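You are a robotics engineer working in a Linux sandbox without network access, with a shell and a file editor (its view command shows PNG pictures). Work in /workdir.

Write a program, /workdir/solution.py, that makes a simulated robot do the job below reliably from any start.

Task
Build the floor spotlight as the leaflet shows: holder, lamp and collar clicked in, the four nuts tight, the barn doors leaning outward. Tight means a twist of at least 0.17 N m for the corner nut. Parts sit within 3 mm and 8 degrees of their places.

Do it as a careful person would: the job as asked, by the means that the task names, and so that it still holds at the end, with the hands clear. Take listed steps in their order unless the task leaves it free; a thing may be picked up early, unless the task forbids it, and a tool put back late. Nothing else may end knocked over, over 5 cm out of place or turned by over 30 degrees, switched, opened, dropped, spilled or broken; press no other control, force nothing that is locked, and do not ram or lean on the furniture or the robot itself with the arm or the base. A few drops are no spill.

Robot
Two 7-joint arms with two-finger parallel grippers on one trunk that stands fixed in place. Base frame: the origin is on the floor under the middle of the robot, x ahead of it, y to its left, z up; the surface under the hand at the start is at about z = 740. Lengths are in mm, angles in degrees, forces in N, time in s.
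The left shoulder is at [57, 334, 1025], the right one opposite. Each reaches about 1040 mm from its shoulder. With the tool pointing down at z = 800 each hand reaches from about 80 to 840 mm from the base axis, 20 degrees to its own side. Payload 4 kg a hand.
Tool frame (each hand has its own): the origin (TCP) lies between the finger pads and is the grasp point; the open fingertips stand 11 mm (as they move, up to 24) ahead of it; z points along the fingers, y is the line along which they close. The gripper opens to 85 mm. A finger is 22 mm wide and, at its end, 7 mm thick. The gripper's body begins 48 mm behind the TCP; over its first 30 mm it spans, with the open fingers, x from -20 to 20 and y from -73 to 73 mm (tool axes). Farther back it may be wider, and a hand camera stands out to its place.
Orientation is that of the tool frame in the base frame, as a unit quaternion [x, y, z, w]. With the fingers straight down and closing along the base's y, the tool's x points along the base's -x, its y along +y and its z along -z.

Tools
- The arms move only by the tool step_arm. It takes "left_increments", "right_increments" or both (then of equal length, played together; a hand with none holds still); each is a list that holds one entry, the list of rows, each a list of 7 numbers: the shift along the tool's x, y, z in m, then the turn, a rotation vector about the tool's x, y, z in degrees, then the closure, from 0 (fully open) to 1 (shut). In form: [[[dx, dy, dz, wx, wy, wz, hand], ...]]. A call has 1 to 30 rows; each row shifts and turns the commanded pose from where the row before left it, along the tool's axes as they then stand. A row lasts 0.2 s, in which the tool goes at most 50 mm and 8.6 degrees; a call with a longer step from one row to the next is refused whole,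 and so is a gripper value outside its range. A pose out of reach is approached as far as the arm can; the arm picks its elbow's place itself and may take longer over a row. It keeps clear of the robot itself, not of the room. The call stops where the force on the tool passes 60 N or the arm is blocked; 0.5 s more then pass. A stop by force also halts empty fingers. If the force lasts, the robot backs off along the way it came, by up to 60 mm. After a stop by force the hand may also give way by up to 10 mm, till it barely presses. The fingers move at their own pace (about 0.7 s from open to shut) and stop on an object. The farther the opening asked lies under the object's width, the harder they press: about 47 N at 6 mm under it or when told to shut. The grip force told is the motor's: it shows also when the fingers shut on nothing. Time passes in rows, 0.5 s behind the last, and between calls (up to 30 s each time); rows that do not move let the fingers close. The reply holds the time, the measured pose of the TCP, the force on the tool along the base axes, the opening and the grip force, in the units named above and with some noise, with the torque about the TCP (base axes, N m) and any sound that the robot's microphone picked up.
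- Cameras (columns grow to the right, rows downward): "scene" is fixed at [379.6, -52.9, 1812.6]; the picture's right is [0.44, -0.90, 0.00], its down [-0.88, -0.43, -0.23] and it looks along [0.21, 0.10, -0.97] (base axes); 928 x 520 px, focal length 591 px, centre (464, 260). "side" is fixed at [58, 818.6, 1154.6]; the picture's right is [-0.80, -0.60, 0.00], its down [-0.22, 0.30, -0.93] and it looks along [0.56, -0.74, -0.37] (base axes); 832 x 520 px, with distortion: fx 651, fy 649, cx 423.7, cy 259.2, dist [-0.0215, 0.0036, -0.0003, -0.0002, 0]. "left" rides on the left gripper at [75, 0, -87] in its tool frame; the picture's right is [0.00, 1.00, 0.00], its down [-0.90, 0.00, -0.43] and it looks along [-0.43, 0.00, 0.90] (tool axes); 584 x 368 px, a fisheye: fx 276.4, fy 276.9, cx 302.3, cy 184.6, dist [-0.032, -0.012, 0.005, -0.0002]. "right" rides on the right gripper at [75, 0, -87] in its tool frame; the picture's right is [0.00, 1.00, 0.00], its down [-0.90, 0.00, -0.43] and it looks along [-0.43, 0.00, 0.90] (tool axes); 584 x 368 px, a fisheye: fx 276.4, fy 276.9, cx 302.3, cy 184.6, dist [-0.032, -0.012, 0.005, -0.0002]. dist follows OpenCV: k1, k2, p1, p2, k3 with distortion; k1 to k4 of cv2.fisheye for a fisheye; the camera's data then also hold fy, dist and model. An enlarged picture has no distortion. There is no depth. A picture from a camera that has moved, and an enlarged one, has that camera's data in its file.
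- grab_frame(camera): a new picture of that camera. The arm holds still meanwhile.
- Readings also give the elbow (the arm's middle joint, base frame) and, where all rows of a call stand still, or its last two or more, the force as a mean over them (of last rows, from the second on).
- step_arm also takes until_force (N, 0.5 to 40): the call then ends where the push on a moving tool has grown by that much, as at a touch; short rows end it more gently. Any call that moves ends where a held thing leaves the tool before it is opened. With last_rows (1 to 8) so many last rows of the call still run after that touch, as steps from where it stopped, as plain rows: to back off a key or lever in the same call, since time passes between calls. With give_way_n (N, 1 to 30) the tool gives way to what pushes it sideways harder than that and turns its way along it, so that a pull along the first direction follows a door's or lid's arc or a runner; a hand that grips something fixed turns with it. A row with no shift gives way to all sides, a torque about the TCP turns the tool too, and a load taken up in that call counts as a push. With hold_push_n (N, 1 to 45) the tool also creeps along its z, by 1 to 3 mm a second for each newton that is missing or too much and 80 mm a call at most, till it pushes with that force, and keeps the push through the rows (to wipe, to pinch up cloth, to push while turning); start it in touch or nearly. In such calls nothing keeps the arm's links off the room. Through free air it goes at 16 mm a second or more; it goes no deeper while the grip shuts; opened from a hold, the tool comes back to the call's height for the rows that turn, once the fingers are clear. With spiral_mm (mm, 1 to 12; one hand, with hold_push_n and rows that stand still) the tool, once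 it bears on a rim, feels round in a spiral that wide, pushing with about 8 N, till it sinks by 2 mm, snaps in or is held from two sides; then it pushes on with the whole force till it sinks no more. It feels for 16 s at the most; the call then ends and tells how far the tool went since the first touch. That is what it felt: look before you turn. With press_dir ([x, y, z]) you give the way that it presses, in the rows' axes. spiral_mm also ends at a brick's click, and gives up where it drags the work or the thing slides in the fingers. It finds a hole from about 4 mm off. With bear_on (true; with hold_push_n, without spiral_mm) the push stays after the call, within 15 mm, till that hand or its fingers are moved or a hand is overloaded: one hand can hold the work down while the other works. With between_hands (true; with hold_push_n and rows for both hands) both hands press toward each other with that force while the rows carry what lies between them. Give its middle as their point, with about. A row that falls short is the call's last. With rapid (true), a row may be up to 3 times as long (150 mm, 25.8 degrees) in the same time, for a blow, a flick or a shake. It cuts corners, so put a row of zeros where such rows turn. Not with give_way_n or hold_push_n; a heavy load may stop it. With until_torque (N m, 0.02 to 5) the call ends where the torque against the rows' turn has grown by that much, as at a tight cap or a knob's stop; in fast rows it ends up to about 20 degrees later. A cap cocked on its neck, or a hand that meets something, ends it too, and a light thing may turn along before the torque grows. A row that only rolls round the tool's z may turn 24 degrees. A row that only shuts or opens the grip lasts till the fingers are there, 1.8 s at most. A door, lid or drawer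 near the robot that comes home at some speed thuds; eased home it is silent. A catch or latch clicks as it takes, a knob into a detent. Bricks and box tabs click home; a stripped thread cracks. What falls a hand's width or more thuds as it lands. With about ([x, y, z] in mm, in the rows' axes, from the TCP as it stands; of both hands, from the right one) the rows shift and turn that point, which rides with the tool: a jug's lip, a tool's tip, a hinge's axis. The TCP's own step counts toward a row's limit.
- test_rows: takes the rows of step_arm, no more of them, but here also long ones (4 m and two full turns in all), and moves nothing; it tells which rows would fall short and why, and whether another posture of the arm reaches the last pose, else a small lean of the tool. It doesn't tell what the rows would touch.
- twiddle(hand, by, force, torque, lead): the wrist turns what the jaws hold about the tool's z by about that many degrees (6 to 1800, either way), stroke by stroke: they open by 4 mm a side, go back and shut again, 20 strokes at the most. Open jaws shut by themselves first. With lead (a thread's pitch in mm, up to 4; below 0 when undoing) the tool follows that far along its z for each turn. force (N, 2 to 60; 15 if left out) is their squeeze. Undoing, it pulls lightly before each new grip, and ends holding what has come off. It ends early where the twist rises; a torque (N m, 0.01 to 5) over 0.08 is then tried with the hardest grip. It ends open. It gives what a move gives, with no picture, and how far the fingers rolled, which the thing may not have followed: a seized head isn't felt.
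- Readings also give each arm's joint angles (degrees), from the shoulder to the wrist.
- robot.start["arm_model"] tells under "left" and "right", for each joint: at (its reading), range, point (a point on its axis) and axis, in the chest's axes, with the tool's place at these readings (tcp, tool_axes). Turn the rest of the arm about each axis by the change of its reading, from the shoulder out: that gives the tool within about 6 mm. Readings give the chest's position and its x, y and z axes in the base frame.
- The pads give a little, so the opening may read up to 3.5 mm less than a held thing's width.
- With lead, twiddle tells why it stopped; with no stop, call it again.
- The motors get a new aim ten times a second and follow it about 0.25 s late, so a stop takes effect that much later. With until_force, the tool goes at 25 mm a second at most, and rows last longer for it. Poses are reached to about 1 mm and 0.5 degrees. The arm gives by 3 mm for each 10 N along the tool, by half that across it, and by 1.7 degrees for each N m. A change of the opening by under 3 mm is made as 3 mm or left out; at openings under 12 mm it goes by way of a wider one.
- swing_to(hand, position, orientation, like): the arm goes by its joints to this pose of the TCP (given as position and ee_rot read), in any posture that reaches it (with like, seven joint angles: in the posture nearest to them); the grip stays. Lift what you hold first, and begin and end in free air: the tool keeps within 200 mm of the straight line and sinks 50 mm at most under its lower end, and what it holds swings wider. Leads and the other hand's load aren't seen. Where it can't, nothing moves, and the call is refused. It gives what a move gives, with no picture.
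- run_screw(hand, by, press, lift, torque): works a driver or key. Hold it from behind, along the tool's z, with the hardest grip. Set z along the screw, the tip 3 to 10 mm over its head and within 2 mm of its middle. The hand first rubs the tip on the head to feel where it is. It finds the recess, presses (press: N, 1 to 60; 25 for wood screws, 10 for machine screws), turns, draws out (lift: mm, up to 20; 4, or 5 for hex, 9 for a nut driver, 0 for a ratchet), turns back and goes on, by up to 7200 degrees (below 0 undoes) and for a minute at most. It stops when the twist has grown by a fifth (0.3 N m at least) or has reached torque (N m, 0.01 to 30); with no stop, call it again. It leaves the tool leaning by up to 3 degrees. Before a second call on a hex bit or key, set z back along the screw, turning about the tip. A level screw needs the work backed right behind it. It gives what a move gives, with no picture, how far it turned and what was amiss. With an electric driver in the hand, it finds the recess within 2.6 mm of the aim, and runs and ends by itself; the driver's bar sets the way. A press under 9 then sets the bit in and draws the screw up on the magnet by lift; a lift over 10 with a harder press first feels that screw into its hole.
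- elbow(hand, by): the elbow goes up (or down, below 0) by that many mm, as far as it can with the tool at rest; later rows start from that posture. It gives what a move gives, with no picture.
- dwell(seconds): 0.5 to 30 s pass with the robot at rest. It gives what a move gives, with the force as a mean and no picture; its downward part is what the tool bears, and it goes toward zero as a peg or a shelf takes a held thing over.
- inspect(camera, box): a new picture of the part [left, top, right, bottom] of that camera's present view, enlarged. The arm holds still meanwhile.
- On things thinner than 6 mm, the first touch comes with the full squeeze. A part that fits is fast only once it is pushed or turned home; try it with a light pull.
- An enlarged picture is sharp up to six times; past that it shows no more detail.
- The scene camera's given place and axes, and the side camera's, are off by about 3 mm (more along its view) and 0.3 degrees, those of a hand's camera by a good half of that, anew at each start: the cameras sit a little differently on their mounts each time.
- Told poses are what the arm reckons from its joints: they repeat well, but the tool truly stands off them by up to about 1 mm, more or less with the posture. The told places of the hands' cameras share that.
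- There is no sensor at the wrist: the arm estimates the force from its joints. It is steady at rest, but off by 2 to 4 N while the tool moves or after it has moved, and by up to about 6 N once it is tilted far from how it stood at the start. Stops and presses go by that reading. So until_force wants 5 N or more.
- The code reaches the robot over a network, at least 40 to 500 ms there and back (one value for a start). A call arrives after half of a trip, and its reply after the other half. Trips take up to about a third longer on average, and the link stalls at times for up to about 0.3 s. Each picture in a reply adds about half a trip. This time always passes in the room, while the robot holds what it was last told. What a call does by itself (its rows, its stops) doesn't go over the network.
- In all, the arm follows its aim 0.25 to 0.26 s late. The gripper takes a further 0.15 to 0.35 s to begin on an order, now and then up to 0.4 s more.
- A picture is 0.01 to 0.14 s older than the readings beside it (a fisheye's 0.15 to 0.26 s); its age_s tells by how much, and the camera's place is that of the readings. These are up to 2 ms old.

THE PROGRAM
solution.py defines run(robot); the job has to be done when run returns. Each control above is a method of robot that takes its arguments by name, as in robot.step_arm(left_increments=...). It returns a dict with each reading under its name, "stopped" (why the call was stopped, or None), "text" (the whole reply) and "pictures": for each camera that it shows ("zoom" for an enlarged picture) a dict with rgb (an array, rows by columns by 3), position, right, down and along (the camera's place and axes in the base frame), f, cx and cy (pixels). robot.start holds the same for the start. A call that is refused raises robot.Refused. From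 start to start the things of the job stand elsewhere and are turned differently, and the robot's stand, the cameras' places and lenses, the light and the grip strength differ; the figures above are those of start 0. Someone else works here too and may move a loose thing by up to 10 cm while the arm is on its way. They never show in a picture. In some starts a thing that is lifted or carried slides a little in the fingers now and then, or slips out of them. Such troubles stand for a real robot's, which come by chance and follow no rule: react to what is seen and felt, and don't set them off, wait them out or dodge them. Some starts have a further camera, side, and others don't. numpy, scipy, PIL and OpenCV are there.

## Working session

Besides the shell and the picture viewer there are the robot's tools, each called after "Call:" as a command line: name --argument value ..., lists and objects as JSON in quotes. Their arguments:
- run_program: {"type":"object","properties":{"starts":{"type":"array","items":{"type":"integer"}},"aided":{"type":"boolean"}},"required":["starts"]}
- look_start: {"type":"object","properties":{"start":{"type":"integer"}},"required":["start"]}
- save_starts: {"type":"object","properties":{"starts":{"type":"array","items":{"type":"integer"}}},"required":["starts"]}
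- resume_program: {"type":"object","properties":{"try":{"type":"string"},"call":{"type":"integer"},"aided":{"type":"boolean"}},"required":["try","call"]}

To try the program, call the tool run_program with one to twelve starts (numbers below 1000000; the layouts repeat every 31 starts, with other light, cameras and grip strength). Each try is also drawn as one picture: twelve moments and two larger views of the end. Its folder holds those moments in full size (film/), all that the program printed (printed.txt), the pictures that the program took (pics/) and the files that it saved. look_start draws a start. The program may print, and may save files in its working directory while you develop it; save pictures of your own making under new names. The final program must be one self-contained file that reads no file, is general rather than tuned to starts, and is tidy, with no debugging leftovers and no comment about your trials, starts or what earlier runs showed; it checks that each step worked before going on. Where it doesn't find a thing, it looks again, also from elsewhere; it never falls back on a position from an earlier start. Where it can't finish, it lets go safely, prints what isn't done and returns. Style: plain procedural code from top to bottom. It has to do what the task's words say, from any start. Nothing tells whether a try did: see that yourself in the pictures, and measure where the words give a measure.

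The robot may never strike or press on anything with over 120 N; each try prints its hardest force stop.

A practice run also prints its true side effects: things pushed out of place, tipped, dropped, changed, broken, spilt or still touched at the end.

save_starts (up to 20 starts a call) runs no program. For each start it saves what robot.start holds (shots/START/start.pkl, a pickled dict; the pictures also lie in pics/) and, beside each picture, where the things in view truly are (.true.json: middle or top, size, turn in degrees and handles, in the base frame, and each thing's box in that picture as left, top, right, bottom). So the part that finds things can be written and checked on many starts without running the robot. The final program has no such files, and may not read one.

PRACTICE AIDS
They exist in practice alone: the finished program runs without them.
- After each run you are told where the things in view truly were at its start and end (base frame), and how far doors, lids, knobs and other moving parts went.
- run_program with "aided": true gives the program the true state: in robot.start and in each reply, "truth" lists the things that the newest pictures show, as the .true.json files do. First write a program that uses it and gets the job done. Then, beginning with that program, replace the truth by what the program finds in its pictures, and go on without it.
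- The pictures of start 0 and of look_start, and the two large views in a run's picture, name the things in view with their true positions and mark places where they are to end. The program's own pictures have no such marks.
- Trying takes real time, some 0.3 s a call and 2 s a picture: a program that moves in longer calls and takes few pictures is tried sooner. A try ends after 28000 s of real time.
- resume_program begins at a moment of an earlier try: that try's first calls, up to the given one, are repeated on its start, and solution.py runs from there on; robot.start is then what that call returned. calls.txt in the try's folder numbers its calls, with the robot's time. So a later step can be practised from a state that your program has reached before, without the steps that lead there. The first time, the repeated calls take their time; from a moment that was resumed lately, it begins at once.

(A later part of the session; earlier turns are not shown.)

```bash
cd /workdir; ls; wc -l dev/*.py
```

```text
dev
pics
runs
shots
solution.py
start0
tmp
     9 dev/dbg.py
    25 dev/e1.py
    46 dev/e2.py
    66 dev/e3.py
    34 dev/e4.py
    16 dev/e5.py
    23 dev/e6.py
   100 dev/harness.py
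    24 dev/kin_test.py
    80 dev/lib0.py
    47 dev/meas.py
    12 dev/mont.py
   198 dev/old_p1_arm.py
   201 dev/p1_arm.py
   188 dev/p2_mesh.py
   148 dev/p3_parts.py
   281 dev/p4_find.py
   328 dev/p5_plan.py
   110 dev/p6_see.py
   114 dev/p7_move.py
   554 dev/p8_job.py
  2604 total
```

```bash
cd /workdir; cat dev/p1_arm.py dev/p2_mesh.py
```

```text
import cv2
import numpy as np
from scipy import ndimage
from scipy.spatial.transform import Rotation

TABLE = 740.0
HANDS = ("left", "right")
SIDE = {"left": 1, "right": -1}
UPPER_ARM, FOREARM, WRIST_TO_TCP = 420.8, 314.4, 309.5
X, Y, Z = np.eye(3)
CROSS = {"Y": np.cross(np.eye(3), Y), "Z": np.cross(np.eye(3), Z)}

state = {}


# ---------------------------------------------------------------- frames (4 x 4, mm and degrees)

def shift(x=0.0, y=0.0, z=0.0):
    frame = np.eye(4)
    frame[:3, 3] = x, y, z
    return frame


def turn(vector):
    frame = np.eye(4)
    frame[:3, :3] = cv2.Rodrigues(np.radians(np.asarray(vector, float)))[0]
    return frame


def turn_x(angle):
    return turn(X * angle)


def turn_y(angle):
    return turn(Y * angle)


def turn_z(angle):
    return turn(Z * angle)


def inv(frame):
    return np.linalg.inv(frame)


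def carry(frame, points):
    return np.asarray(points, float) @ frame[:3, :3].T + frame[:3, 3]


def norm(vector):
    return np.linalg.norm(vector, axis=-1)


def unit(vector):
    return vector / np.maximum(norm(vector), 1e-9)[..., None]


def turn_vector(frame):
    return Rotation.from_matrix(frame[:3, :3]).as_rotvec(degrees=True)


def angle_between(a, b):
    return float(np.degrees(np.arctan2(norm(np.cross(a, b)), np.dot(a, b))))


def turn_onto(a, b):
    """The shortest turn that takes direction a to direction b."""
    return turn(unit(np.cross(a, b)) * angle_between(a, b))


def placed(frame, position):
    frame = frame.copy()
    frame[:3, 3] = position
    return frame


def heading(vector):
    return float(np.degrees(np.arctan2(vector[1], vector[0])))


def wrap(angle):
    return (angle + 180) % 360 - 180


DOWN = turn_y(180)


# ---------------------------------------------------------------- the arms

def call(control, **arguments):
    reply = getattr(state["robot"], control)(**arguments)
    state["readings"].update(reply)
    heard = " ".join(row for row in reply["text"].split("\n") if row.startswith("heard"))
    state["clicks"] += heard.count("snap") - heard.count("pop")
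    return reply


def reading(hand, name):
    return np.array(state["readings"][hand + "_" + name], float)


def tool(hand):
    frame = shift(*reading(hand, "position"))
    frame[:3, :3] = Rotation.from_quat(reading(hand, "ee_rot")).as_matrix()
    return frame


def joints_for(hand, poses):
    """Swing and lift of the shoulder, bend of the elbow, and roll, pitch and spin of the wrist,
    with the elbow straight up. A wrist out of reach gives a bend of 0."""
    wrist = poses[..., :3, 3] - WRIST_TO_TCP * poses[..., :3, 2] - state["shoulder"][hand]
    length = norm(wrist)
    swing = np.arctan2(wrist[..., 1], wrist[..., 0])
    bend = np.arccos(np.clip((length ** 2 - UPPER_ARM ** 2 - FOREARM ** 2) / (2 * UPPER_ARM * FOREARM), -1, 1))
    lift = np.arccos(wrist[..., 2] / length) - np.arctan2(FOREARM * np.sin(bend), UPPER_ARM + FOREARM * np.cos(bend))
    local = np.swapaxes(links("ZY", swing, lift + bend), -1, -2) @ poses[..., :3, :3]
    roll = (np.arctan2(local[..., 1, 2], local[..., 0, 2]) + np.pi / 2) % np.pi - np.pi / 2
    pitch = np.arctan2(local[..., 0, 2] * np.cos(roll) + local[..., 1, 2] * np.sin(roll), local[..., 2, 2])
    rest = np.swapaxes(links("ZY", roll, pitch), -1, -2) @ local
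    return np.degrees(np.stack([swing, lift, bend, roll, pitch, np.arctan2(-rest[..., 1, 0], -rest[..., 0, 0])], -1))


def links(axes, *angles):
    """The rotation of a chain of joints about the named axes."""
    rotation = np.eye(3)
    for axis, angle in zip(axes, angles):
        cross, angle = CROSS[axis], np.asarray(angle)[..., None, None]
        rotation = rotation @ (np.eye(3) + np.sin(angle) * cross + (1 - np.cos(angle)) * (cross @ cross))
    return rotation


def pose_for(hand, joints):
    swing, lift, bend, roll, pitch, spin = np.radians(joints)
    upper, fore, pose = links("ZY", swing, lift), links("ZY", swing, lift + bend), np.eye(4)
    pose[:3, :3] = fore @ links("ZYZ", roll, pitch, spin + np.pi)
    return placed(pose, state["shoulder"][hand] + UPPER_ARM * upper[:, 2] + FOREARM * fore[:, 2] + WRIST_TO_TCP * pose[:3, 2])


def strain(hand, poses):
    """How awkward the poses are for the arm: 0 when easy, infinite when out of reach."""
    swing, lift, bend, _, pitch, spin = np.moveaxis(joints_for(hand, poses), -1, 0)
    margins = np.stack([(bend - 12) / 20, (135 - bend) / 20, (113 - np.abs(pitch)) / 10, (145 - np.abs(spin)) / 50,
                        (lift - 3) / 15, (swing * SIDE[hand] + 70) / 20])
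    return np.where((margins > 0).all(0), (np.clip(1 - margins, 0, None) ** 2).sum(0), np.inf)


def between(start, end, count):
    """Poses along the straight way from start to end, the start left out."""
    vector = turn_vector(inv(start) @ end)
    return [placed(start @ turn(vector * part), start[:3, 3] * (1 - part) + end[:3, 3] * part)
            for part in np.arange(1, count + 1) / count]


def rows_between(start, end, stride=46.0):
    return max(norm(end[:3, 3] - start[:3, 3]) / stride, norm(turn_vector(inv(start) @ end)) / 8)


def straight(start, end, stride=46.0):
    return between(start, end, int(rows_between(start, end, stride)) + 1)


def follow(hand, poses, **options):
    """Plays the poses as rows, and keeps the pose that the arm aims at in step with its readings. Returns the last reply."""
    for first in range(0, len(poses), 26):
        path = [state["aim"][hand], *straight(state["aim"][hand], poses[first]), *poses[first + 1:first + 26]]
        steps = [inv(before) @ after for before, after in zip(path, path[1:])]
        rows = [[float(value) for value in (*step[:3, 3] / 1000, *turn_vector(step), state["closure"][hand])] for step in steps]
        reply = call("step_arm", **{hand + "_increments": [rows]}, **options)
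        miss, ended = norm(path[-1][:3, 3] - tool(hand)[:3, 3]), reply["stopped"] or "hold_push_n" in options
        state["aim"][hand] = tool(hand) if ended or miss > 1.8 else between(path[-1], tool(hand), 2)[0]
        if ended or miss > 15:
            break
    return reply


def line(hand, pose, stride=46.0, **options):
    return follow(hand, straight(state["aim"][hand], pose, stride), **options)


def set_grip(hand, width):
    state["closure"][hand] = float(np.clip(1 - width / 85, 0, 1))
    follow(hand, [state["aim"][hand]])
    return float(reading(hand, "grip_width"))


def swing(hand, pose):
    like = np.insert(joints_for(hand, pose), 2, 0) * [-SIDE[hand], 1, 1, 1, SIDE[hand], 1, SIDE[hand]]
    reply = call("swing_to", hand=hand, position=pose[:3, 3].tolist(), like=like.tolist(),
                 orientation=Rotation.from_matrix(pose[:3, :3]).as_quat().tolist())
    state["aim"][hand] = tool(hand) if reply["stopped"] else pose


def arc(hand, start, end):
    """Poses from start to end along which the joints turn evenly, the wrist's spin unwinding as it must."""
    first, last = joints_for(hand, start), joints_for(hand, end)
    actual = reading(hand, "joint angles")[6] * SIDE[hand]
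    first[5] = actual + wrap(first[5] - actual) if abs(first[5]) > 145 else first[5]
    fine = [pose_for(hand, joints) for joints in np.linspace(first, last, 25)]
    lengths = np.cumsum([0] + [rows_between(a, b) for a, b in zip(fine, fine[1:])])
    parts = np.interp(np.linspace(0, lengths[-1], int(lengths[-1]) + 2), lengths, np.linspace(0, 1, 25))
    return [pose_for(hand, first + (last - first) * part) for part in parts[1:-1]] + [end]


# ---------------------------------------------------------------- solids and their edges

def loft(rings, ends=True):
    """Faces of a solid whose cross-sections are the rings (anticlockwise, from the bottom up)."""
    faces = [np.array([low[index - 1], low[index], high[index], high[index - 1]])
             for low, high in zip(rings, rings[1:]) for index in range(len(low))]
    return faces + ([rings[0][::-1], rings[-1]] if ends else [])


def prism(outline, bottom, top):
    return loft([np.array([(x, y, z) for x, y in outline], float) for z in (bottom, top)])


def box(x0, x1, y0, y1, z0, z1):
    return prism([(x0, y0), (x1, y0), (x1, y1), (x0, y1)], z0, z1)


def lathe(profile, sides=32):
    """A turned solid from (radius, height) pairs; a profile that ends where it began gives a tube."""
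    angles = (np.arange(sides) + 0.5) * 2 * np.pi / sides
    circle = np.c_[np.cos(angles), np.sin(angles), np.zeros(sides)] / (np.cos(np.pi / 4) if sides == 4 else 1)
    return loft([circle * radius + Z * height for radius, height in profile], profile[0] != profile[-1])


def moved(frame, faces):
    return [carry(frame, face) for face in faces]


def round_about(faces, count=4):
    return [face for index in range(count) for face in moved(turn_z(360 * index / count), faces)]


def shape_of(faces, spacing=2.0):
    """Points along the edges of the faces, with the normals that meet there, and the faces as triangles."""
    normals = [unit(np.cross(face, np.roll(face, -1, 0)).sum(0)) for face in faces]
    open_edges, points = {}, []
    for face, normal in zip(faces, normals):
        for a, b in zip(face, np.roll(face, -1, 0)):
            key_a, key_b = tuple(a.round(3)), tuple(b.round(3))
            other = open_edges.pop((key_b, key_a), None)
            if other is None:
                open_edges[key_a, key_b] = normal
            elif other @ normal < 0.9999:
                count = int(norm(b - a) / spacing + 0.47) or 1
                points += [(a + (b - a) * (index + 0.5) / count, unit(b - a), normal, other) for index in range(count)]
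    points = np.array(points)
    triangles, facing = map(np.array, zip(*[((face[0], face[index], face[index + 1]), normal)
                                            for face, normal in zip(faces, normals) for index in range(1, len(face) - 1)]))
    areas = np.clip((np.cross(triangles[:, 1] - triangles[:, 0], triangles[:, 2] - triangles[:, 0]) * facing).sum(1), 0, None) / 2
    chance = np.random.default_rng(0)
    picked = chance.choice(len(areas), int(np.clip(areas.sum() / 16, 300, 2500)), p=areas / areas.sum())
    skin = (triangles[picked] * chance.dirichlet((1, 1, 1), len(picked))[..., None]).sum(1)
    return {"points": points[:, 0], "tangents": points[:, 1], "normals": points[:, 2:], "triangles": triangles,
            "sharp": (points[:, 2] * points[:, 3]).sum(1) < 0.85, "facing": facing, "skin": skin}


def middle_of(shape):
    return (shape["points"].min(0) + shape["points"].max(0)) / 2


def radius_of(shape):
    return norm(shape["points"] - middle_of(shape)).max()


def hidden(eye, points, shape):
    """Which points (in the shape's frame) the shape hides from the eye."""
    corners = (shape["triangles"] - eye).astype(np.float32)
    corners = corners[(corners[:, 0] * shape["facing"]).sum(1) < 0]
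    if not len(corners) or not len(points):
        return np.zeros(len(points), bool)
    rays = (points - eye).astype(np.float32)
    planes = [np.cross(corners[:, index], corners[:, (index + 1) % 3]) for index in range(3)]
    sides = [rays @ plane.T for plane in planes]
    volume = (planes[0] * corners[:, 2]).sum(1)
    inside = (sides[0] <= 0) & (sides[1] <= 0) & (sides[2] <= 0)
    nearer = (sides[0] + sides[1] + sides[2]) * (1 - 0.4 / norm(rays))[:, None] < volume
    return (inside & nearer).any(1)


def visible_edges(shape, pose, picture, blockers=(), most=900):
    """Indices of the edge points that the picture can show."""
    eye = carry(inv(pose), picture["pose"][:3, 3])
    front = np.einsum("ijk,ik->ij", shape["normals"], eye - shape["points"]) > 0
    chosen = np.flatnonzero(np.where(shape["sharp"], front.any(1), front[:, 0] != front[:, 1]))
    pixels = project(picture, carry(pose, shape["points"][chosen]))
    height, width = picture["image"].shape[:2]
    chosen = chosen[((pixels > 4) & (pixels < (width - 5, height - 5))).all(1)]
    chosen = chosen[::len(chosen) // most + 1]
    lifted = shape["points"] + 0.06 * shape["normals"].sum(1)
    for other, other_pose in ((shape, pose), *blockers):
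        into = inv(other_pose)
        chosen = chosen[~hidden(carry(into, picture["pose"][:3, 3]), carry(into @ pose, lifted[chosen]), other)]
    return chosen


# ---------------------------------------------------------------- fitting a shape to pictures

def camera_pose(data):
    frame = shift(*data["position"])
    frame[:3, :3] = Rotation.from_matrix(np.c_[data["right"], data["down"], data["along"]]).as_matrix()
    return frame


def as_picture(data, correction=np.eye(4)):
    return {"image": cv2.GaussianBlur(data["rgb"].astype(np.float32), (0, 0), 0.9), "f": data["f"],
            "centre": np.array([data["cx"], data["cy"]]) - 0.5, "pose": camera_pose(data) @ correction}


def project(picture, points):
    local = carry(inv(picture["pose"]), points)
    return picture["f"] * local[..., :2] / np.maximum(local[..., 2:], 1.0) + picture["centre"]


def sample(image, pixels):
    flat = pixels.reshape(len(pixels), -1, 2).astype(np.float32)
    values = cv2.remap(image, flat, None, cv2.INTER_LINEAR, borderMode=cv2.BORDER_REPLICATE)
    return values.reshape(*pixels.shape[:-1], -1)


def measure_edges(picture, points, tangents, reach):
    """For each edge point: the offsets (mm) and strengths of the picture's edges beside it,
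    and the direction in space along which the offsets count."""
    pixels = project(picture, points)
    along = project(picture, points + tangents * 0.1) - pixels
    rays = points - picture["pose"][:3, 3]
    sideways = unit(np.cross(rays, tangents))
    foreshortened = norm(np.cross(unit(rays), tangents)) < 0.25
    along = unit(along)
    across = along[:, ::-1] * (-1, 1)
    scale = ((project(picture, points + sideways * 0.1) - pixels) * across).sum(1) * 10
    steps = int(reach * np.median(np.abs(scale))) + 4
    offsets = np.arange(-steps, steps + 1)
    spots = pixels[:, None, None] + offsets[None, :, None, None] * across[:, None, None] \
        + np.array([-2.5, 0, 2.5])[None, None, :, None] * along[:, None, None]
    profile = sample(picture["image"], spots).mean(2)
    slope = norm(profile[:, 2:] - profile[:, :-2])
    before, here, after = slope[:, :-2], slope[:, 1:-1], slope[:, 2:]
    contrast = (here - 1.5) / (profile[:, 2:-2].mean(2) + 25)
    strength = np.where((here > before) & (here >= after), np.clip(contrast, 0, None), 0)
    strength = strength ** 2 / (strength ** 2 + 0.07 ** 2) * ~foreshortened[:, None]
    place = offsets[2:-2] + 0.5 * (after - before) / np.maximum(2 * here - before - after, 1e-6)
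    best = np.argsort(-strength, axis=1)[:, :5]
    found = np.take_along_axis(np.clip(place, -steps, steps), best, 1) / np.where(np.abs(scale) < 1e-3, 1, scale)[:, None]
    return found, np.take_along_axis(strength, best, 1), sideways


def nudged(pose, pivot, change):
    """The pose shifted by change[:3] and turned about the pivot by change[3:], in base axes."""
    return shift(*(pivot + change[:3])) @ turn(change[3:]) @ shift(*-pivot) @ pose


def fit(shape, pose, pictures, play, blockers=(), widths=(1.5, 0.7, 0.3), axes=np.eye(3), prior=None):
    """Moves the pose till the shape's edges lie on the pictures' edges.

    play: how far the pose is expected to lie off the prior, along and about the given axes (mm, degrees).
    Returns the pose and the share of the edges that were found."""
    prior = pose if prior is None else prior
    middle = middle_of(shape)
    basis = np.kron(np.eye(2), axes)
    stiffness = basis @ np.diag(1 / np.square(play)) @ basis.T
    score = 0.0
    for width in widths:
        pivot, parts = carry(pose, middle), []
        for picture in pictures:
            chosen = visible_edges(shape, pose, picture, blockers)
            if len(chosen) > 5:
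                points = carry(pose, shape["points"][chosen])
                found, strength, sideways = measure_edges(picture, points, shape["tangents"][chosen] @ pose[:3, :3].T, 3 * width)
                grain = norm(points - picture["pose"][:3, 3]) / picture["f"]
                parts.append((found, strength, np.c_[sideways, np.radians(np.cross(points - pivot, sideways))], grain))
        if not parts:
            return pose, 0.0
        found, strength, jacobian, grain = (np.concatenate(column) for column in zip(*parts))
        strayed = np.r_[pivot - carry(prior, middle), turn_vector(pose @ inv(prior))]
        change = np.zeros(6)
        for spread in np.geomspace(width, width * 0.45, 6):
            spreads = np.hypot(spread, 0.5 * grain)[:, None]
            misses = found - (jacobian @ change)[:, None]
            likely = strength * np.exp(-0.5 * (misses / spreads) ** 2)
            weights = likely / (likely.sum(1, keepdims=True) + 0.15) / (8 * spreads ** 2)
            normal = jacobian.T @ (jacobian * weights.sum(1, keepdims=True))
            change = np.linalg.solve(normal + stiffness, jacobian.T @ (weights * found).sum(1) - stiffness @ strayed)
        pose = nudged(pose, pivot, change)
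        misses = (found - (jacobian @ change)[:, None]) / np.hypot(0.3, 0.8 * grain)[:, None]
        score = float((strength * np.exp(-0.5 * misses ** 2)).max(1).mean())
    return pose, score
```

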